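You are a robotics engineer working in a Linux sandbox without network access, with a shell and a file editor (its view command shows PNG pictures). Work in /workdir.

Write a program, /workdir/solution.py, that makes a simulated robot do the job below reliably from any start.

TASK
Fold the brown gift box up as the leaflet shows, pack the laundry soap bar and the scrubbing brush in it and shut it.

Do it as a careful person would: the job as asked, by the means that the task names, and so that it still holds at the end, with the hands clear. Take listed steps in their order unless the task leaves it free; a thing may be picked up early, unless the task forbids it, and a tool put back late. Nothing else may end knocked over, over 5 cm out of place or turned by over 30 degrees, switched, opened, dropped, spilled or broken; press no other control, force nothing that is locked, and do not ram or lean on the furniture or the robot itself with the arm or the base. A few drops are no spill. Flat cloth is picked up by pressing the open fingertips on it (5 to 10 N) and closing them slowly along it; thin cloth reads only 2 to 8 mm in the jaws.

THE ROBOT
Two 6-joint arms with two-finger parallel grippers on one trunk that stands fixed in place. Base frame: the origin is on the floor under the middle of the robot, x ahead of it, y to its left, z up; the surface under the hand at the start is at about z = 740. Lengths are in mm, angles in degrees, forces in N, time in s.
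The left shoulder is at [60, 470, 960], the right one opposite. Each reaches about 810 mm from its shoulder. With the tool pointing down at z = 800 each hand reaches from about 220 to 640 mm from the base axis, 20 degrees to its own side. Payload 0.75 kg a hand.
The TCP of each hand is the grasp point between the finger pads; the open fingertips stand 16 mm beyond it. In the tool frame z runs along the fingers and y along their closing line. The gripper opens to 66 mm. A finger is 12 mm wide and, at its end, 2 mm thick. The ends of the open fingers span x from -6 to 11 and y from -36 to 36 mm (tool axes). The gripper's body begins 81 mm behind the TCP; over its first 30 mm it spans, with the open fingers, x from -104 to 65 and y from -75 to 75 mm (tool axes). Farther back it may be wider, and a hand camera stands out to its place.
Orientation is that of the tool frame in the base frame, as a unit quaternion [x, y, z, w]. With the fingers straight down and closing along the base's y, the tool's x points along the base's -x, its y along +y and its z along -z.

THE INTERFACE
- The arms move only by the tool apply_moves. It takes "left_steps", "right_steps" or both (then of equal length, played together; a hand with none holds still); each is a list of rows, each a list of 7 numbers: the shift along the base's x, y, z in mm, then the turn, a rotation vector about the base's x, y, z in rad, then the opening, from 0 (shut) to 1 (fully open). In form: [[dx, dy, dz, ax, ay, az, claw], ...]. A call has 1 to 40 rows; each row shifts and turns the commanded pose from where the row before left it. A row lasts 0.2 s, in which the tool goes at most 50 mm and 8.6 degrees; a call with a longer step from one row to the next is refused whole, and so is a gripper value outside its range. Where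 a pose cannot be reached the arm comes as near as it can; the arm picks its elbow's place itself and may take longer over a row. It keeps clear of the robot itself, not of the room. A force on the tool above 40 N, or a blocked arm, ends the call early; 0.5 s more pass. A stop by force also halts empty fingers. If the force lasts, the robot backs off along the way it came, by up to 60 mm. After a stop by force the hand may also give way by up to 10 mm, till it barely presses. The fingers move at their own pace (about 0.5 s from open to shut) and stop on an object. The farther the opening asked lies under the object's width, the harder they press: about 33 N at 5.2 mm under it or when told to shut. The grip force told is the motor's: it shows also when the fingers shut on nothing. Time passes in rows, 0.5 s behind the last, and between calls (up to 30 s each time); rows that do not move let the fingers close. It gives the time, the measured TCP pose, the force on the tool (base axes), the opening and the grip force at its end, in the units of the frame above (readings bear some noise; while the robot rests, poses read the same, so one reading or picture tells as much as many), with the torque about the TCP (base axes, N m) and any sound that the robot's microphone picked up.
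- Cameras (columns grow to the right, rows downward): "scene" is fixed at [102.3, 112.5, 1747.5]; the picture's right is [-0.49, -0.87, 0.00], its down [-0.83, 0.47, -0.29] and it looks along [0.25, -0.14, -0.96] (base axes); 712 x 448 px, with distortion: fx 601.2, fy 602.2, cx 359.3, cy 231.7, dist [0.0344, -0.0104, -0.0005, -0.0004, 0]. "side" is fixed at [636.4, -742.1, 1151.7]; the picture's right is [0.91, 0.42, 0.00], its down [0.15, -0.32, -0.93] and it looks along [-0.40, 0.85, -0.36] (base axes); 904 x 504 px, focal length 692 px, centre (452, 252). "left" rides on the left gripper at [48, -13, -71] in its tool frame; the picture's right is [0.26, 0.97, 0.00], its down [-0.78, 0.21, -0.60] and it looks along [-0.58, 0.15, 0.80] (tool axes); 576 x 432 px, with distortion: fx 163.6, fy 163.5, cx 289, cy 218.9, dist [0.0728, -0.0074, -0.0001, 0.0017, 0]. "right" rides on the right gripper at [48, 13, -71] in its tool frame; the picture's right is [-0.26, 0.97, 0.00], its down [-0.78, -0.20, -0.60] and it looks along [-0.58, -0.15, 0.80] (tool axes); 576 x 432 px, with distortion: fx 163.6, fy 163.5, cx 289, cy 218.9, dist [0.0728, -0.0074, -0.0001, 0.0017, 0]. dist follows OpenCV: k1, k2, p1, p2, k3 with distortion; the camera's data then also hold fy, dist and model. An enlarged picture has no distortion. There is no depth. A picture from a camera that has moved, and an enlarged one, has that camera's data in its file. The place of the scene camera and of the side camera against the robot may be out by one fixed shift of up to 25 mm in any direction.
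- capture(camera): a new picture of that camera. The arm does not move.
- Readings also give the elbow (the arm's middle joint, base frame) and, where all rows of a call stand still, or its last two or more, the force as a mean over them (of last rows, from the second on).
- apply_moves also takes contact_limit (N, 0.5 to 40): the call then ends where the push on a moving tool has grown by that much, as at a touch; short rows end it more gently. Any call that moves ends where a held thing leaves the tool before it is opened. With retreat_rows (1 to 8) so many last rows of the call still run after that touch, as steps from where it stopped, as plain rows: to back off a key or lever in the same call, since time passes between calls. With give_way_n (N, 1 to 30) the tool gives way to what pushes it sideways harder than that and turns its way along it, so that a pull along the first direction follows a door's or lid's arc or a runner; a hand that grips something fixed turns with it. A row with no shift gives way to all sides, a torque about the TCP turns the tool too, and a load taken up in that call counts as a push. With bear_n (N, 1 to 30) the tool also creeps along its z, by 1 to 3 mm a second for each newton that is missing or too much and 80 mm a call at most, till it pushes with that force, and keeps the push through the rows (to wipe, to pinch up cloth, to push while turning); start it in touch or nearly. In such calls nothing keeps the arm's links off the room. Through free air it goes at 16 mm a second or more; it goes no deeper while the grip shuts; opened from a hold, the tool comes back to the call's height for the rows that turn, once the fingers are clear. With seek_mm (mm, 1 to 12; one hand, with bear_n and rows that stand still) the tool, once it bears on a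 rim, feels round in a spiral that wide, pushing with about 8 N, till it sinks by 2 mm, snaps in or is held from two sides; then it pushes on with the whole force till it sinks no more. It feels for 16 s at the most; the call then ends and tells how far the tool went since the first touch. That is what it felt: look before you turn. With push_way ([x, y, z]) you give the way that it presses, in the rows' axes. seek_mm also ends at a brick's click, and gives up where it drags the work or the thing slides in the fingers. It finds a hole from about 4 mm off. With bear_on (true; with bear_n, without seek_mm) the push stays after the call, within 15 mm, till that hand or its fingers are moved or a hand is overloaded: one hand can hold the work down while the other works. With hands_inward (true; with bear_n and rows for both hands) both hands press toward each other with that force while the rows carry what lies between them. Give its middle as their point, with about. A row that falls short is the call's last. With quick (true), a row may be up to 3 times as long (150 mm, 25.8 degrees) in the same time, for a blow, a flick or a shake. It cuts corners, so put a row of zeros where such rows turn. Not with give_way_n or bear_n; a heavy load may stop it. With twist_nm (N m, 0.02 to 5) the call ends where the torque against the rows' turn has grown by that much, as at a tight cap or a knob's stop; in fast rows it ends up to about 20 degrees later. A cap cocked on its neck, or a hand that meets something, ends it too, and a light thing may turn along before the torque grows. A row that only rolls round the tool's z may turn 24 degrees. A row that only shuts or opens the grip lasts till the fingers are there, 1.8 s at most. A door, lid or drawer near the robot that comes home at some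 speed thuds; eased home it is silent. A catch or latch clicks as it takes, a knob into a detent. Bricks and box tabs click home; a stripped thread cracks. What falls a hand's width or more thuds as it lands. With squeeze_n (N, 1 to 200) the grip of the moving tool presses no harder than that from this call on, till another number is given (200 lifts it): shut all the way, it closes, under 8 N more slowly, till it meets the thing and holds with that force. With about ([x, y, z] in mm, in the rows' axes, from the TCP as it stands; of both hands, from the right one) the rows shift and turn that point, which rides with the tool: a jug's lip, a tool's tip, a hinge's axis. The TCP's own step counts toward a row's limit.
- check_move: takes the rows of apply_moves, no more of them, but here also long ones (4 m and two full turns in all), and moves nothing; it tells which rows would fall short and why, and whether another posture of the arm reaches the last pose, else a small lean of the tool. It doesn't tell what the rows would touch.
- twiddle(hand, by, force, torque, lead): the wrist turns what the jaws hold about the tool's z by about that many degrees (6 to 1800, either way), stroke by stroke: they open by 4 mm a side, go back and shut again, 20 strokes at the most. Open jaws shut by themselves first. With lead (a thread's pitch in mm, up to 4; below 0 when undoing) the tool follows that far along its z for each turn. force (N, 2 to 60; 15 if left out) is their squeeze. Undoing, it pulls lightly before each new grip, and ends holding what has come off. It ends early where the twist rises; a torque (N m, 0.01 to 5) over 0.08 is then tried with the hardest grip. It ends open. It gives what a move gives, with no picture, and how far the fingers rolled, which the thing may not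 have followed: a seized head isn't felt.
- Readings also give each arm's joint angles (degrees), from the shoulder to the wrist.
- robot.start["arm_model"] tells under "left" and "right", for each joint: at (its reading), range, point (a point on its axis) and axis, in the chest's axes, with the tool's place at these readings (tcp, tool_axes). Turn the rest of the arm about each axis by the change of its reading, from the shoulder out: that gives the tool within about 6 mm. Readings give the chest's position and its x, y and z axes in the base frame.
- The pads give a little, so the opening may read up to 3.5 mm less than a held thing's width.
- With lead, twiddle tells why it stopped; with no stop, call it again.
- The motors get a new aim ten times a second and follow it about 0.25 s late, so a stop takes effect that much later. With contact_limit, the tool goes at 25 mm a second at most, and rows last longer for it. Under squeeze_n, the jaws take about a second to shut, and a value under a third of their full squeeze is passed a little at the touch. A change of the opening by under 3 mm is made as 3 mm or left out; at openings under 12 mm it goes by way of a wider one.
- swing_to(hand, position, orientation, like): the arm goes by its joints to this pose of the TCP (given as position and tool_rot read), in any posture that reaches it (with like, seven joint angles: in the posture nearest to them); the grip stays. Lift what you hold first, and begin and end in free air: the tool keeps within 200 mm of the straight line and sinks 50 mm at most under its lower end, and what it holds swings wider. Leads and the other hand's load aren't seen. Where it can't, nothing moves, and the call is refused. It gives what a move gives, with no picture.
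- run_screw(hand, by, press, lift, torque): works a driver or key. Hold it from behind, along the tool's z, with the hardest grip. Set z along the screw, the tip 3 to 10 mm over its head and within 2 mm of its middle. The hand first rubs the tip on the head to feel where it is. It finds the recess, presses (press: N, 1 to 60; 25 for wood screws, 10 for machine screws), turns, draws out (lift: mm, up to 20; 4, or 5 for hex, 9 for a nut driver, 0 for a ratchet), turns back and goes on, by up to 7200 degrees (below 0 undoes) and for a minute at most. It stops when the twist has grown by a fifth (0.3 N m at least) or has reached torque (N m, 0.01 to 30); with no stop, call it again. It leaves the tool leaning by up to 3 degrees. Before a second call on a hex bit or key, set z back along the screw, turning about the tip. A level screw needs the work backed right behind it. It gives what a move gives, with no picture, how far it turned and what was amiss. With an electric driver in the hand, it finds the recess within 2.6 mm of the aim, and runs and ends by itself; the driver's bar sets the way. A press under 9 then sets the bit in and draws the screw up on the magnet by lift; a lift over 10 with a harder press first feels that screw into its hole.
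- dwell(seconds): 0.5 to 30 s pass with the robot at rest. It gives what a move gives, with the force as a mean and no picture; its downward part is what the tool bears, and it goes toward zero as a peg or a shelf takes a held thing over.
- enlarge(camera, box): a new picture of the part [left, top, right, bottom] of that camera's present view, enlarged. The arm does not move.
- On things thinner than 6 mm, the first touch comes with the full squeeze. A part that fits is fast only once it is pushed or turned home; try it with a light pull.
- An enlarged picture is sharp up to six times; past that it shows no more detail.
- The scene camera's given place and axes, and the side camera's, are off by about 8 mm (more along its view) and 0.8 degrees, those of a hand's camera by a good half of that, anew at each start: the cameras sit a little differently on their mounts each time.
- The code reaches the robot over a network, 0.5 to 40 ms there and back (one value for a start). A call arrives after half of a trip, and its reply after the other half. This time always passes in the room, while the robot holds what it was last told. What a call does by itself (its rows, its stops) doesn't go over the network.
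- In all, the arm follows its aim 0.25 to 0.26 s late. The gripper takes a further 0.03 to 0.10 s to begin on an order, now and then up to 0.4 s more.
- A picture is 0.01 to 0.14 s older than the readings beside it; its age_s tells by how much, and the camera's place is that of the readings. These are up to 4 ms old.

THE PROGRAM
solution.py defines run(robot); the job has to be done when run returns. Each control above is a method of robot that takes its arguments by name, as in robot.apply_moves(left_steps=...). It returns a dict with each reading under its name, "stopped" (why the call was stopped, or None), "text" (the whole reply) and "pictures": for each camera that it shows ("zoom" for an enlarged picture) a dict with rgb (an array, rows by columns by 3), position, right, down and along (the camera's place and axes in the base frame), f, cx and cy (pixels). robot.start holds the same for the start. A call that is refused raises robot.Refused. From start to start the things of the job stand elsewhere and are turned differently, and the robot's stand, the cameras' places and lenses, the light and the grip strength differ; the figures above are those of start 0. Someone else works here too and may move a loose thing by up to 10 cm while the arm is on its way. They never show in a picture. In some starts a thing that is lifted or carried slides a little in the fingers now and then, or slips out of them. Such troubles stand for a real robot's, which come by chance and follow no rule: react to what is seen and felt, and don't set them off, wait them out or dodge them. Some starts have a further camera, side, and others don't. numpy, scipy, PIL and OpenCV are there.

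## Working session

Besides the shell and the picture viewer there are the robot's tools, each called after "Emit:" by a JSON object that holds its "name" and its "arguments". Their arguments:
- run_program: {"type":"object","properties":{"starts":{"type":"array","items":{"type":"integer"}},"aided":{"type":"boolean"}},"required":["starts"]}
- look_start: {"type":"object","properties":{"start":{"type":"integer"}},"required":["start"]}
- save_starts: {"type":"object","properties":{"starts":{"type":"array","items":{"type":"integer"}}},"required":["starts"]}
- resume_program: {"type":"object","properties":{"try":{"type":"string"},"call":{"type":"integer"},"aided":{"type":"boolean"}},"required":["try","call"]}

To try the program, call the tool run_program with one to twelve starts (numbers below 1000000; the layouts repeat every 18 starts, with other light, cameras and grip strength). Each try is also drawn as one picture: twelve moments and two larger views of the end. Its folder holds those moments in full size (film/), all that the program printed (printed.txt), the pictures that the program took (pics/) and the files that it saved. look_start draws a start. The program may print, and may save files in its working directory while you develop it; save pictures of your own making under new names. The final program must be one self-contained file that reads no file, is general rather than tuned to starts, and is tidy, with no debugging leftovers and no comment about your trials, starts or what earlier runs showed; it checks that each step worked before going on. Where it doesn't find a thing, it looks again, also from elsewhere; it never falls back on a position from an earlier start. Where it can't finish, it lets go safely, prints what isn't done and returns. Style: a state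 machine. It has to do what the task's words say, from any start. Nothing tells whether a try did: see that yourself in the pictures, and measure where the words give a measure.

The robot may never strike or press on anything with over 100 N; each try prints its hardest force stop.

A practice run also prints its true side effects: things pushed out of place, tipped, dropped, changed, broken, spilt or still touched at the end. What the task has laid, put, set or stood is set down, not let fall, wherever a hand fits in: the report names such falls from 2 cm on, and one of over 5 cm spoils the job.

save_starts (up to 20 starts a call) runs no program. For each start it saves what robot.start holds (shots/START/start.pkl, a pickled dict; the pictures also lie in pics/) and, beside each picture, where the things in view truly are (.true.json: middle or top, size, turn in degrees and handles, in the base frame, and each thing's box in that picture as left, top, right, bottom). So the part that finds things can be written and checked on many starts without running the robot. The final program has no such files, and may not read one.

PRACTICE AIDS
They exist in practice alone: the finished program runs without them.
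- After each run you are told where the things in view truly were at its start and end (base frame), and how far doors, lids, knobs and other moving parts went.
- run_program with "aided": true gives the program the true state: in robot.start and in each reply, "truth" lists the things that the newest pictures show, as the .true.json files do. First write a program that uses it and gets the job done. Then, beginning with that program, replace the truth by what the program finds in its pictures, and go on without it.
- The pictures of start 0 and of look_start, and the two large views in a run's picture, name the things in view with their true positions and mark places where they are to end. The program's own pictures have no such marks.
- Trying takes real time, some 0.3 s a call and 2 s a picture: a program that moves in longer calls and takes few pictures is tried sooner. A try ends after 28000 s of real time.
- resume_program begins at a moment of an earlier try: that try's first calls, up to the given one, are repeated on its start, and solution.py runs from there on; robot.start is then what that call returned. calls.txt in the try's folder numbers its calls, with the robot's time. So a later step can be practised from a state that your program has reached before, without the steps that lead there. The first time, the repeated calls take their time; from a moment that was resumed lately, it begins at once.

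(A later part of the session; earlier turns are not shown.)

```bash
cd /workdir && wc -l src/*.py && ls dev | tail -100 | tr '\n' ' '
```

```text
   269 src/m1_model.py
   255 src/m2_rig.py
   237 src/m3_plan.py
   494 src/m4_vision.py
   764 src/m5_skills.py
   374 src/m6_slide.py
   352 src/m7_job.py
   100 src/m8_states.py
  2845 total
e78c.py e79.py ears.py ed.py ed1.py exp2.py exp_lib.py feas.py feas2.py feas3.py final.sh g1.py g10.py g11.py g12.py g13.py g14.py g15.py g16.py g2.py g20.py g21.py g22.py g23.py g24.py g25.py g26.py g27.py g28.py g3.py g4.py g5.py g6.py g7.py g8.py g9.py gl.py handview.py harness.py id1.py id2.py id3.py id4.py id5.py id6.py id7.py jl.py kin.py lg.py mk.py mont.py pickreach.py pl.py pr.sh q.py r1.py resume.py rooms.pkl rooms.py rt.py saved.py sec.py sv.py t.py t1.py t2.py t3.py t4.py t5.py t6.py t7.py t71.py t74.py t76.py t78.py t79.py top.py tr.py util.py v1.py v10.py v11.py v12.py v13.py v14.py v15.py v16.py v17.py v18.py v19.py v2.py v20.py v3.py v4.py v5.py v6.py v7.py v8.py v9.py vt.py 
```

```bash
cd /workdir && cat src/m2_rig.py
```

```text
# ---------------------------------------------------------------- moving the arms

@dataclass
class Pose:
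    """A pose of the tool with its opening."""
    tcp: np.ndarray
    rot: np.ndarray
    width: float

    def seen_from(self, frame):
        return Pose(frame(self.tcp), frame.rot @ self.rot, self.width)

    def shifted(self, by):
        return Pose(self.tcp + by, self.rot, self.width)

    def opened(self, width):
        return Pose(self.tcp, self.rot, width)

    def tip(self, finger=0):
        """The tip of the finger on the tool's +y (1) or -y (-1) side, or the point between the tips."""
        return self.tcp + self.rot @ (TIP + Y * finger * self.width / 2)


def posture(hand, pose):
    """The joint angles and the opening for a pose."""
    return np.append(arm_inverse(hand, pose.tcp, pose.rot)[0], pose.width)


def posed(hand, q):
    return Pose(*arm_forward(hand, q)[:2], q[6])


def tip_at(point, rot, width=0.0, finger=0):
    """The pose that puts a fingertip at a point."""
    return Pose(point - rot @ (TIP + Y * finger * width / 2), rot, width)


def swung(pose, finger, axis, degrees):
    """The pose turned about one of its fingertips."""
    return tip_at(pose.tip(finger), turn(axis, degrees) @ pose.rot, pose.width, finger)


def nudged(frame, by):
    """A frame shifted by the first three numbers and turned about its origin by the last three."""
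    return Frame(from_rotvec(np.radians(by[3:])) @ frame.rot, frame.origin + by[:3])


class Calibration:
    """How an arm truly stands against its readings: offsets of its joints, of its foot and of its camera's mount."""
    SPREAD = np.array([0.6, 0.5, 0.5, 2.0, 2.0, 3.0, 6.0, 3.0, 2.5, 0.25, 0.25, 0.1, 4.3, 3.0, 4.3, 0.4, 0.4, 0.4])
    DRIFT = np.array([0.02, 0.02, 0.02, 0.06, 0.06, 0.06, 0.4, 0.4, 0.4, 0.02, 0.02, 0, 0, 0, 0, 0, 0, 0])
    MOUNT = slice(12, 18)

    def __init__(self, hand, values=np.zeros(18)):
        s, shoulder = MIRROR[hand], Frame(np.eye(3), SHOULDER[hand])
        self.hand, self.offsets = hand, np.append(values[:6], 0)
        self.foot = nudged(shoulder, values[6:12]) @ shoulder.inverse()
        axes = tool_axes((-0.5767, -0.1527 * s, 0.8025), np.array([-0.7758, -0.2052 * s, -0.5966]))
        self.mount = nudged(Frame(axes, np.array([48.0, 13.0 * s, -71.0])), values[self.MOUNT])

    def true_pose(self, read):
        return posed(self.hand, posture(self.hand, read) + self.offsets).seen_from(self.foot)

    def read_posture(self, pose):
        return posture(self.hand, pose.seen_from(self.foot.inverse())) - self.offsets

    def camera(self, pose):
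        return Frame(pose.rot, pose.tcp) @ self.mount


class Rig:
    """The robot's two arms.

    `aim` is where each tool would rest now if nothing touched it. What is `sent` differs from that by the joints'
    sag, and by their friction, which makes each joint trail in the direction of its `lead`.
    """

    def __init__(self, robot):
        self.robot = robot
        self.reply = robot.start
        self.heard = ""
        self.calibration = {hand: Calibration(hand) for hand in HANDS}
        self.aim = {hand: self.pose(hand) for hand in HANDS}
        self.lead = {hand: np.zeros(6) for hand in HANDS}
        self.sent = {hand: self.command(hand) for hand in HANDS}

    def take(self, reply):
        if "left_position" in reply:
            self.reply = reply
            self.heard += reply["text"]
        return reply

    def recalibrate(self, calibration):
        hand = calibration.hand
        self.aim[hand] = calibration.true_pose(posed(hand, self.calibration[hand].read_posture(self.aim[hand])))
        self.calibration[hand] = calibration

    def pose(self, hand):
        return self.calibration[hand].true_pose(self.reading(hand))

    def reading(self, hand):
        rot = Rotation.from_quat(self.reply[f"{hand}_tool_rot"]).as_matrix()
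        width = float(np.clip(self.reply[f"{hand}_width"], 0, JAW))
        return Pose(np.array(self.reply[f"{hand}_position"], float), rot, width)

    def joints(self, hand):
        return np.delete(self.reply[f"{hand}_joint angles"], 2)

    def effort(self, hand):
        """The force with which the tool pushes."""
        return -np.array(self.reply[f"{hand}_force"], float)

    def moment(self, hand):
        return np.array(self.reply[f"{hand}_moment"], float)

    def command(self, hand):
        q = self.calibration[hand].read_posture(self.aim[hand])
        return posed(hand, q + np.append(JOINT_PLAY * self.lead[hand] - JOINT_SAG, 0))

    def next_row(self, hand):
        """The row that takes the command as near to the aim as one row can."""
        last, goal = self.sent[hand], self.command(hand)
        shift, spin = capped(goal.tcp - last.tcp, 49.5), capped(to_rotvec(goal.rot @ last.rot.T), np.radians(8.5))
        self.sent[hand] = Pose(last.tcp + shift, from_rotvec(spin) @ last.rot, goal.width)
        return [*map(float, shift), *map(float, spin), float(np.clip(goal.width / JAW, 0, 1))]

    def rows_to(self, hand, poses, step, angle, stuck):
        rows = []
        for pose in poses:
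            start = self.aim[hand]
            shift, spin = pose.tcp - start.tcp, to_rotvec(pose.rot @ start.rot.T)
            count = int(np.ceil(max(np.linalg.norm(shift) / step, np.degrees(np.linalg.norm(spin)) / angle, 1e-6)))
            for share in np.linspace(0, 1, count + 1)[1:]:
                before = posture(hand, self.aim[hand])
                self.aim[hand] = Pose(start.tcp + shift * share, from_rotvec(spin * share) @ start.rot, pose.width)
                if not stuck:
                    self.lead[hand] = np.clip(self.lead[hand] + 25 * (posture(hand, self.aim[hand]) - before)[:6], -1, 1)
                rows.append(self.next_row(hand))
        while max(map(abs, (row := self.next_row(hand))[:6])) > 1e-4:
            rows.append(row)
        return rows

    def move(self, paths, step=40.0, angle=8.0, stuck=False, **options):
        """Takes the hands through their lists of poses, together. A tool that is stuck only changes its push."""
        rows = {hand: self.rows_to(hand, poses, step, angle, stuck) for hand, poses in paths.items()}
        count = max(map(len, rows.values()))
        for hand in rows:
            rows[hand] += [[0.0] * 6 + [rows[hand][-1][6]]] * (count - len(rows[hand]))
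        for first in range(0, count, 40):
            steps = {f"{hand}_steps": part[first:first + 40] for hand, part in rows.items()}
            try:
                reply = self.take(self.robot.apply_moves(**steps, **options))
                stopped = reply["stopped"] or ("out of reach" in reply["text"] and "an arm fell short of its pose")
            except self.robot.Refused as refusal:
                stopped = str(refusal)
            if stopped:
                aims = {hand: [aim] for hand, aim in self.aim.items()}
                self.slacken()
                if "left the tool" in stopped and all(len(poses) == 1 for poses in paths.values()):
                    return self.move(aims, step, angle, stuck, **options)
                raise Trouble(stopped)

    def can_go(self, hand, poses):
        """Whether the robot itself would let a hand go through these poses."""
        sent = [self.sent[hand], *(posed(hand, self.calibration[hand].read_posture(pose) - np.append(JOINT_SAG, 0)) for pose in poses)]
        rows = [[*map(float, b.tcp - a.tcp), *map(float, to_rotvec(b.rot @ a.rot.T)), 0.0] for a, b in zip(sent, sent[1:])]
        return f"{hand} hand would fall short" not in self.take(self.robot.check_move(**{f"{hand}_steps": rows}))

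    def slacken(self):
        """After a stop, both arms are commanded to where they stand."""
        for hand in HANDS:
            self.sent[hand], self.lead[hand] = self.reading(hand).opened(self.aim[hand].width), np.zeros(6)
            sagged = posed(hand, posture(hand, self.sent[hand]) + np.append(JOINT_SAG, 0))
            self.aim[hand] = self.calibration[hand].true_pose(sagged)

    def go(self, hand, *poses, **options):
        self.move({hand: poses}, **options)

    def settle(self, *hands, within=1.5, tries=2):
        """In free air: takes the readings as the truth about the aims, and moves again where they are off."""
        goals = {hand: self.aim[hand] for hand in hands}
        for tries_left in range(tries, -1, -1):
            for hand in hands:
                self.aim[hand] = self.pose(hand).opened(goals[hand].width)
                self.sent[hand] = self.command(hand)
            off = {hand: [goal] for hand, goal in goals.items() if np.linalg.norm(goal.tcp - self.aim[hand].tcp) > within}
            if not off or not tries_left:
                return
            self.move(off)

    def sprung(self, hand, pose, force):
        """The aim at which the soft arm pushes with that much more force than it does at `pose`."""
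        jacobian = arm_forward(hand, self.joints(hand))[2]
        give = jacobian @ (jacobian[:3].T @ force / JOINT_STIFFNESS)
        return Pose(pose.tcp + 1000 * give[:3], from_rotvec(give[3:]) @ pose.rot, pose.width)

    def push(self, hand, force):
        self.go(hand, self.sprung(hand, self.aim[hand], force), stuck=True)

    def lag_force(self, hand, goal):
        """How much harder the arm would have to push to get its TCP to a goal."""
        jacobian = arm_forward(hand, self.joints(hand))[2][:3]
        return np.linalg.solve(1000 * jacobian @ (jacobian / JOINT_STIFFNESS).T, goal.tcp - self.pose(hand).tcp)

    def lag(self, hand, goal):
        return np.linalg.norm(goal.tcp - self.pose(hand).tcp)

    def follow(self, stops, most=8.0, step=12.0, note=None):
        """Goes through stops that give each hand a pose and the force expected there. A hand that lags pushes up to `most` harder."""
        extra = dict.fromkeys(HANDS, np.zeros(3))
        for goals in stops:
            self.move({hand: [self.sprung(hand, pose, force + extra[hand])] for hand, (pose, force) in goals.items()}, step=step)
            for hand, (pose, _) in goals.items():
                extra[hand] = capped(extra[hand] + 0.6 * self.lag_force(hand, pose), most)
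            if note: note("lag " + " / ".join(",".join(f"{v:.0f}" for v in pose.tcp - self.pose(hand).tcp) for hand, (pose, _) in goals.items()))

    def hold_force(self, hand, force, tries=2, within=2.5):
        """Brings the push of a tool that is stuck on something to this force."""
        for _ in range(tries):
            error = force - self.effort(hand)
            if np.linalg.norm(error) < within:
                return
            self.push(hand, 0.7 * error)

    def touch(self, hand, pose):
        """Comes straight down to a pose, or on beyond it, until a fingertip touches something firm."""
        self.go(hand, pose.shifted(Z * 9), step=25)
        self.settle(hand, tries=0)
        free = self.effort(hand)[2]
        for depth in (1, 5, 9, 13, 17):
            self.go(hand, pose.shifted(-Z * depth), step=5)
            if free - self.effort(hand)[2] > 4.5:
                return
        raise Trouble("the finger found nothing to press on")

    def press_on(self, hand, pose, force):
        self.touch(hand, pose)
        self.hold_force(hand, force, tries=4, within=3.5)

    def lift_off(self, hand, height):
        """Takes the load off a pressing tool, and raises it, slowly at first."""
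        here = self.pose(hand).opened(self.aim[hand].width)
        rising = [here.shifted(Z * z) for z in (0, 5, 10, 20, height)]
        self.go(hand, *rising, step=22)

    def wait(self, seconds):
        self.take(self.robot.dwell(seconds=seconds))

    def picture(self, camera):
        return self.take(self.robot.capture(camera=camera))["pictures"][camera]

    def enlarged(self, camera, box):
        return self.take(self.robot.enlarge(camera=camera, box=[int(side) for side in box]))["pictures"]["zoom"]
```

```bash
cd /workdir && sed -n 1,420p src/m5_skills.py
```

```text
# ---------------------------------------------------------------- the steps of folding

ANCHOR_PRESS = 22.0
SIDEWAYS = (-34, -22, -10, 0, 10, 22, 34)


@dataclass
class Hinge:
    """A crease that lies on the table, with the length of board beyond it."""
    out: np.ndarray
    at: float
    length: float

    @property
    def along(self):
        return np.cross(Z, self.out)

    @property
    def axis(self):
        return np.cross(self.out, Z)

    def radial(self, angle):
        return self.out * cosd(angle) + Z * sind(angle)

    def point(self, angle, radius, offset):
        return self.out * self.at + self.along * offset + Z * BOARD / 2 + self.radial(angle) * radius

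    def facing(self, finger, lean, sideways):
        """The tool's orientation with that finger's pad facing the crease, leaning back from it and sideways."""
        return turn(self.out, sideways) @ tool_axes(-self.out * sind(lean) - Z * cosd(lean), self.out * finger)


def hinge_of(name):
    return Hinge(PANELS[name].out, PANELS[name].at, PANELS[name].length)


def edge_of(name, angles):
    """The middle of a panel's outer edge."""
    panel = PANELS[name]
    return panel_frames(angles)[name](panel.out * (panel.at + panel.length))


def grid(xs, ys):
    return [np.array([x, y, BOARD]) for x in xs for y in ys]


class Step:
    """Something that one hand does to the box, mostly while the other hand pins the blank to the table."""
    touched = ()
    anchors = None
    push = 5.0
    result = {}

    def surcharge(self, hand, way, world):
        """What a way costs beyond its own poses."""
        return 0.0

    def worked(self, angles):
        return all(angles[name] > 0.45 * angle for name, angle in self.result.items() if angle > 0)

    def approach(self, plan, world):
        """The poses from which the hands begin."""
        goals = {plan.hand: plan.way.keys[0].seen_from(world.box)}
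        if plan.anchor:
            goals[OTHER[plan.hand]] = plan.anchor.keys[0].seen_from(world.box)
        return goals

    def look(self, job, plan):
        job.glance(OTHER[plan.hand] if plan.anchor else plan.hand)

    def anchor_cost(self, way, spots):
        """An anchor off the line of the push lets the blank swing round."""
        torque = self.push * abs(spots @ self.hinge.along - way.style.offset) / 1000
        return np.where(torque < 0.75, (torque / 0.45) ** 2, np.inf)

    def pin(self, job, plan, preload):
        """Presses the other hand's shut fingers on the blank, braced against the coming push. Returns the box's place."""
        hand, box = OTHER[plan.hand], job.world.box
        job.rig.press_on(hand, plan.anchor.keys[-1].seen_from(box), box.rot @ preload - ANCHOR_PRESS * Z)
        return job.glance(plan.hand, slid=3.0)

    def unpin(self, job, plan):
        job.rig.lift_off(OTHER[plan.hand], HOVER - 20)


@dataclass
class Grip:
    """How the working finger stands to a crease."""
    finger: int
    offset: float
    rot: np.ndarray
    lean: float = 0.0
    top: float = 0.0


class Nick(Step):
    """Bends a flat panel for the first time, so that its edge stays off the table.

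    One finger presses on the board behind the crease, the other pinches the panel's edge, and the hand tips over.
    """
    BEND = 33.0
    FIRST_LEAN = 6.0
    PRESS = 27.0
    SQUEEZE = 14.0

    def __init__(self, name, angles, offsets):
        self.name, self.hinge, self.touched = name, hinge_of(name), [name, PANELS[name].parent]
        self.result = {name: 12.0}
        hinge, ways = self.hinge, []
        for offset, finger, sideways in itertools.product(offsets, (1, -1), SIDEWAYS):
            grip = Grip(finger, offset, hinge.facing(finger, self.FIRST_LEAN, sideways))
            landed = tip_at(hinge.point(0, (hinge.length + JAW) / 2 + 0.7, offset) - Z * BOARD / 2, grip.rot, JAW, finger)
            level = swung(landed, finger, hinge.axis, self.FIRST_LEAN - 2.5)
            bent = [swung(level, -finger, hinge.axis, a) for a in (self.BEND / 2, self.BEND)]
            ways.append(Way((sideways / 22) ** 2 + abs(offset) / 200, [landed.shifted(Z * HOVER), landed, *bent], grip))
        self.work = Choice(ways, [(1, angles), (3, {**angles, name: self.BEND})], self.touched)

    def surcharge(self, hand, way, world):
        """The outer finger needs the table under it."""
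        return 0.0 if world.edge.inverse()(world.box(way.keys[1].tip(way.style.finger)))[0] > 15 else np.inf

    def perform(self, job, plan):
        rig, hand, finger = job.rig, plan.hand, plan.way.style.finger
        box = job.world.box
        axis, inward = box.rot @ self.hinge.axis, -box.rot @ self.hinge.out
        landing = plan.way.keys[1].seen_from(box)
        for _ in range(3):
            rig.press_on(hand, landing, -20 * Z)
            self.level(job, plan, axis)
            rig.push(hand, inward * 4)
            rig.go(hand, rig.aim[hand].opened(0), stuck=True, squeeze_n=self.SQUEEZE)
            pinch = rig.pose(hand)
            job.note(f"pinched {pinch.width:.1f}")
            if not self.hinge.length - 20 < pinch.width < self.hinge.length - 1:
                break
            # The inner finger stands on the panel itself; the outer one has found the edge.
            self.let_go(rig, hand, finger)
            landing = tip_at(pinch.tip(finger) - inward * 3.5, turn(axis, -2) @ pinch.rot, JAW, finger)
        else:
            raise Trouble(f"no pinch across the crease of the {self.name}")
        for bend in (6, 7, 7, 7, 6):
            if rig.pose(hand).width < self.hinge.length - 8:
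                break
            pinch = swung(rig.aim[hand].opened(rig.pose(hand).width), -finger, axis, bend)
            rig.go(hand, rig.sprung(hand, pinch, -0.6 * Z * (self.PRESS + rig.effort(hand)[2])).opened(0), angle=2.5, stuck=True)
            job.note(f"bent {rig.pose(hand).width:.1f}")
        self.let_go(rig, hand, finger)
        rig.go(hand, rig.aim[hand].shifted(Z * 45), step=25)

    def let_go(self, rig, hand, finger):
        """Eases the grip and the press, and opens fully only when the inner finger is off the board."""
        here = rig.pose(hand)
        eased = tip_at(here.tip(-finger), here.rot, min(JAW, here.width + 5), -finger)
        rig.go(hand, eased, eased.shifted(Z * 12), step=14)
        rig.go(hand, tip_at(here.tip(-finger) + Z * 14, here.rot, JAW, -finger), squeeze_n=200)

    def level(self, job, plan, axis):
        """Tips the pressing hand until the inner finger bears the load and the outer one just clears the table."""
        rig, hand, finger = job.rig, plan.hand, plan.way.style.finger
        floor = None
        for _ in range(18):
            press = -rig.effort(hand)[2]
            balance = np.clip(rig.moment(hand) @ axis / max(press, 10) / (JAW / 2000), -1, 1)
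            outer = rig.pose(hand).tip(finger)[2]
            if balance > -0.25:
                floor = outer
            job.note(f"level out {outer:.2f} bal {balance:.2f}")
            if floor is None:
                stride = -1.2
            elif balance > -0.65:
                stride = 1.2 if balance > 0.5 else 0.5
            elif outer - floor > 0.6:
                stride = 0.2 - (outer - floor)
            else:
                return
            tipped = swung(rig.aim[hand], finger * balance, axis, stride)
            rig.go(hand, rig.sprung(hand, tipped, Z * 0.5 * (press - self.PRESS)), stuck=True)
        raise Trouble("the fingers did not come level")


class Fold(Step):
    """Gets a finger under a panel's raised edge and bends it over, so far that it stands when it has sprung back."""
    OPENING = 30.0
    TOE_IN = 6.0
    DEPTH = 11.0
    push = 7.0

    def __init__(self, name, angles, offsets, spots, top=165.0, press=29.0):
        self.name, self.top, self.press = name, top, press
        self.result = {name: 0.57 * top - 7.5}
        self.result.update({ear: -35.0 for ear in EARS if PANELS[ear].parent == name})
        self.hinge, self.touched = self.crease(angles)
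        self.start = np.clip(np.degrees(np.arcsin(self.edge_height(angles) / self.hinge.length)), 4, 70)
        bends, ways = np.linspace(45, top, 4), []
        for offset, finger, lean, sideways in itertools.product(offsets, (1, -1), (16, 24, 32), SIDEWAYS):
            grip = Grip(finger, offset, self.hinge.facing(finger, lean, sideways), lean)
            outside = self.on_arc(grip, self.start).shifted(self.hinge.out * 20)
            keys = [outside.shifted(Z * HOVER), outside, *(self.on_arc(grip, a) for a in bends)]
            ways.append(Way((sideways / 34) ** 2 + ((lean - 24) / 14) ** 2, keys, grip))
        stages = [{**angles, name: a} for a in bends]
        self.work = Choice(ways, [(1, angles), *enumerate(stages, 2)], self.touched)
        self.anchors = Choice(anchor_ways(lying(spots, angles)), [(1, stage) for stage in stages[1:]])

    def crease(self, angles):
        return hinge_of(self.name), [self.name]

    def edge_height(self, angles):
        return min(edge_of(self.name, angles)[2], self.hinge.length)

    def on_arc(self, grip, angle):
        """While the panel is low its edge rests on the pad; then the fingertip bears on its face."""
        slope = max(90 - grip.lean - self.TOE_IN, angle)
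        edge = self.hinge.point(angle, self.hinge.length, grip.offset)
        lowest = 3.5 + 6 * abs(grip.rot[2, 0])
        depth = min(self.DEPTH, (edge[2] - lowest) / sind(slope)) if angle < 90 else self.DEPTH
        return tip_at(edge - self.hinge.radial(slope) * depth, grip.rot, self.OPENING, grip.finger)

    def force_at(self, angle):
        """Across the panel to bend it, and toward the crease to keep the hold while the panel is low."""
        return self.hinge.radial(angle + 90) * 300 / self.hinge.length - self.hinge.radial(angle) * np.interp(angle, (15, 80), (7, 0))

    def sweep(self, job, plan, angles):
        box = job.world.box
        stops = ({plan.hand: (self.on_arc(plan.way.style, a).seen_from(box), box.rot @ self.force_at(a))} for a in angles)
        job.rig.follow(stops, most=6, note=job.note)

    def perform(self, job, plan):
        rig, hand = job.rig, plan.hand
        box = self.pin(job, plan, self.hinge.out * 4)
        rig.go(hand, plan.way.keys[1].seen_from(box), step=25)
        rig.go(hand, self.on_arc(plan.way.style, self.start).shifted(self.hinge.out * 11).seen_from(box))
        rig.settle(hand, within=1.2)
        rig.go(hand, self.on_arc(plan.way.style, self.start).shifted(-self.hinge.out * 2).seen_from(box), step=7)
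        reach = min(self.top, 150)
        self.sweep(job, plan, [self.start + 4, *np.linspace(self.start + 16, reach, int((reach - self.start) / 26) + 2)])
        if self.press:
            for share in (0.6, 0.85, 1, 1):
                rig.hold_force(hand, box.rot @ self.hinge.radial(self.top + 85) * self.press * share, tries=1)
                job.note("press")
        back = [self.on_arc(plan.way.style, a).seen_from(box) for a in np.linspace(reach, self.result[self.name] - 9, 4)]
        rig.go(hand, *back, back[-1].shifted(Z * 45 + box.rot @ self.hinge.out * 15), step=20)
        self.unpin(job, plan)


class StandSide(Fold):
    """Pushes a side upright again. Tucking its ears leaves it leaning outward."""
    push = 3.0

    def __init__(self, name, angles, spots):
        super().__init__(name, angles, (-30, 0, 30), spots, top=94.0, press=0.0)
        self.result = {name: 85.0}


class RaiseFront(Fold):
    """Lifts the front wall, with the wall top and the inner wall on it, until it stands against the sides."""

    def __init__(self, angles):
        spots = grid((-55, -25, 0, 25, 55), (-10, 20, 45))
        super().__init__("front wall", angles, (-20, 0, 20), spots, top=92.0, press=0.0)

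    def crease(self, angles):
        reach = np.linalg.norm(edge_of("inner wall", angles)[1:] + (76.5, 0))
        return Hinge(-Y, 76.5, reach), ROLL

    def edge_height(self, angles):
        return min(edge_of("inner wall", angles)[2], self.hinge.length)


@functools.cache
def ear_frame(name, angle, side_angle):
    return panel_frames({PANELS[name].parent: side_angle, name: angle})[name]


class TuckEar(Step):
    """Sweeps an ear round until it nearly lies against its side, so that it stays turned in.

    A push on the ear's top edge tips the side over, so the finger leans such that its tip pushes, low down.
    """
    RADIUS = 45.0
    HEIGHT = 18.0
    TOP = 55.8
    LAST = 172.0

    def __init__(self, name, angles):
        side = PANELS[name].parent
        self.name, self.touched, self.result = name, [name, side], {name: 88.0, side: 72.0}
        self.up, self.away, self.side_angle = PANELS[side].out, PANELS[name].out, angles[side]
        self.start, ways = angles[name] - 17, []
        normals = np.array([ear_frame(name, a, 88.0).rot[:, 2] for a in (5, 55)])
        inside = ear_frame(name, min(0, angles[name]), self.side_angle).inverse()
        for (lean, rot), finger in itertools.product(tool_turns((10, 19, 28), 30, 20), (1, -1)):
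            low = (FINGER_EDGES * (1, finger, 1) @ rot.T @ normals.T).max() < 0.04 or self.start > 30
            for tilt in (0, 20, 36) if low and finger * rot[:, 1] @ normals[0] < -0.6 else ():
                grip = Grip(finger, 0.0, rot, tilt)
                first, *rest = (self.on_arc(grip, a) for a in (self.start, 45, 90, 130, self.LAST))
                if min(inside(first.tip(-finger) - rot[:, 2] * above)[2] for above in (0, 38)) > 12:
                    cost = (lean / 26) ** 2 + tilt / 90 + (70 - self.yielded(grip)) / 20
                    ways.append(Way(cost, [first.shifted(Z * 75), first, *rest], grip))
        self.work = Choice(ways, [(key, {**angles, side: 80}) for key in range(1, 6)], self.touched)
        spots = lying(grid(-self.up[0] * np.array([0, 25, 50]), (-105, -50, -25, 0, 25, 50, 105)), angles)
        self.anchors = Choice(anchor_ways(spots), [(1, angles), (1, {**angles, name: 90})])

    def tool_at(self, grip, angle):
        """The hand leans outward at first, and may tilt inward as the ear comes round."""
        return turn(np.cross(self.up, Z), np.interp(angle, (60, 150), (0, grip.lean))) @ grip.rot

    def yielded(self, grip):
        """The angle to which the side gives way in the end, until only the fingertip bears on the ear."""
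        edges = FINGER_EDGES * (1, grip.finger, 1) @ self.tool_at(grip, self.LAST).T
        return float(np.clip(np.round(np.degrees(np.arctan2(edges[:, 2], edges @ self.up)).min() - 2), 48, 68))

    def frame(self, grip, angle):
        side_angle = np.interp(angle, (0, 70, 110, 150), (self.side_angle, 89, 84, self.yielded(grip)))
        return ear_frame(self.name, angle, side_angle)

    def on_arc(self, grip, angle):
        """The pose in which the finger just touches the ear at this angle."""
        frame, tool, height = self.frame(grip, angle), self.tool_at(grip, angle), self.HEIGHT
        rot = (frame.rot.T @ tool) * (1, grip.finger, 1)
        tips, edges = FINGER_CORNERS @ rot.T, FINGER_EDGES @ rot.T
        tops = tips + edges * ((self.TOP - height - tips @ self.up) / (edges @ self.up))[:, None]
        tip = self.up * (91.5 + height) + self.away * (73.2 + self.RADIUS) - Z * max(tips[:, 2].max(), tops[:, 2].max())
        return tip_at(frame(tip), tool, np.interp(angle, (0, 60, 115, 150), (JAW, 40, 36, 14)), grip.finger)

    def anchor_cost(self, way, spots):
        return (np.linalg.norm(spots - self.up * 91.5 - self.away * 73.2, axis=1) / 220) ** 2 + (abs(spots[:, 1]) > 76)

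    def sweep(self, job, plan):
        """The stops of the finger. They end early where the ear goes no further."""
        box, grip = job.world.box, plan.way.style
        for self.reached in (*np.linspace(self.start, 142, int((142 - self.start) / 28) + 2)[1:], 158, self.LAST):
            pose = self.on_arc(grip, self.reached).seen_from(box)
            yield {plan.hand: (pose, box.rot @ self.frame(grip, self.reached).rot[:, 2] * 3)}
            if job.rig.lag(plan.hand, pose) > 17:
                return

    def perform(self, job, plan):
        rig, hand, grip = job.rig, plan.hand, plan.way.style
        box = self.pin(job, plan, np.zeros(3))
        rig.go(hand, plan.way.keys[1].seen_from(box), step=25)
        rig.settle(hand, within=3, tries=1)
        rig.follow(self.sweep(job, plan), most=4, note=job.note)
        back = [self.on_arc(grip, a).seen_from(box) for a in np.minimum((140, 115, 95), self.reached - np.array([25, 40, 55]))]
        rig.go(hand, *back, back[-1].shifted(Z * 65), step=20)
        self.unpin(job, plan)


RIDGE = np.array([0.0, -71.0, 61.0])
FRONT = [*ROLL, *EARS[:2]]


def ridge_ways(offsets):
    """Shut fingers that press on the top of the front wall, with their breadth across it and best on its inner edge."""
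    ways = []
    for way in anchor_ways([RIDGE + X * x for x in offsets], (0, 14, 27), 15, 30):
        _, across, rise = way.keys[1].rot[:, 0]
        if abs(across) > 0.55 and abs(way.keys[1].rot[1, 2]) < sind(24):
            ways.append(replace(way, cost=way.cost + 4 * max(0, rise / across)))
    return ways


def rock(job, hand):
    """Rocks a hand that presses on the front wall, so that the tabs do not stick in their slots."""
    for push in (-5, 10, -10, 10, -5):
        job.rig.push(hand, job.world.box.rot @ Y * push)
    job.note("rocked")


class SeatTabs(Step):
    """Presses the middle of the rolled front wall right down."""
    name = "tabs"
    touched = FRONT
    result = {"seated": 1}
    PRESS = 27.0

    def __init__(self, angles):
        self.work = Choice(ridge_ways((-25, 0, 25)), [(1, angles)], self.touched)

    def perform(self, job, plan):
        job.rig.press_on(plan.hand, plan.way.keys[1].seen_from(job.world.box), -self.PRESS * Z)
        job.note("pressed")
        rock(job, plan.hand)
        job.rig.lift_off(plan.hand, HOVER - 20)


class RollOver(Step):
    """Rolls the inner wall over the front ears and pinches it to the front wall, while the other hand presses it home."""
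    # The leading fingertip's y and z, the tool's lean and opening, and the push along y and z.
    OVER = [(-135, 80, 25, 30, 1, 0), (-110, 95, 25, 30, 3, 0), (-80, 100, 25, 30, 4, 0), (-62, 98, 22, 34, 4, -1),
            (-45, 89, 15, 42, 2, -3), (-33, 76, 8, 52, 0, -4), (-27, 60, 3, 60, 0, -6), (-27, 47, 0, 60, -1, -6),
            (-30, 35, 0, 58, -3, -5), (-37, 25, 0, 50, -4, -4), (-46, 17, 0, 42, -5, -2), (-54, 14, 0, 34, -6, 0)]
    AGAIN = [(-39, 66, 28, 46, 4, -3), (-35, 56, 17, 46, 4, -5), (-34, 43, 6, 46, 3, -6), (-37, 31, 0, 43, 1, -6),
             (-44, 20, 0, 38, -2, -4), (-54, 14, 0, 32, -5, -1)]
    name = "inner wall"
    touched = FRONT
    push = 8.0
    pinched = {"front wall": 90.0, "wall top": 70.0, "inner wall": 110.0}
    result = {**dict.fromkeys(ROLL + SIDES, 90.0), "tabs": 1}
    PRESS = 24.0

    def __init__(self, angles):
        self.hinge, rolled = hinge_of("front wall"), {**angles, **self.pinched}
        if (bend := angles["wall top"] + angles["inner wall"]) > 38:
            self.path = np.array([*self.raising(min(angles["front wall"], 90), min(bend, 85)), *self.AGAIN], float)
        else:
            self.path = np.array(self.OVER, float)
            leaning = self.hinge.length * (self.hinge.radial(min(angles["front wall"], 90)) - Z)
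            self.path[:2, :2] += np.outer((1, 0.67), leaning[1:])
        ways = []
        for offset, finger, sideways in itertools.product((-52, -30, 30, 52), (1, -1), SIDEWAYS[1:-1]):
            grip = Grip(finger, offset, None, sideways)
            keys = [self.at(grip, *self.path[row, :4]) for row in (0, 2, -6, -3, -1)]
            ways.append(Way((sideways / 26) ** 2, [keys[0].shifted(Z * 65), *keys], grip))
        self.work = Choice(ways, [(1, angles), (4, rolled), (5, rolled)], self.touched)
        spots = lying(grid((-55, -25, 0, 25, 55), (20, 45, 100, 120)), angles)
        self.anchors = Choice(anchor_ways(spots), [(1, {**angles, "front wall": 90.0}), (1, rolled)])
        self.ridge = Choice(ridge_ways((-72, -50, -25, 0, 25, 50, 72)), [(1, rolled)], self.touched)
```

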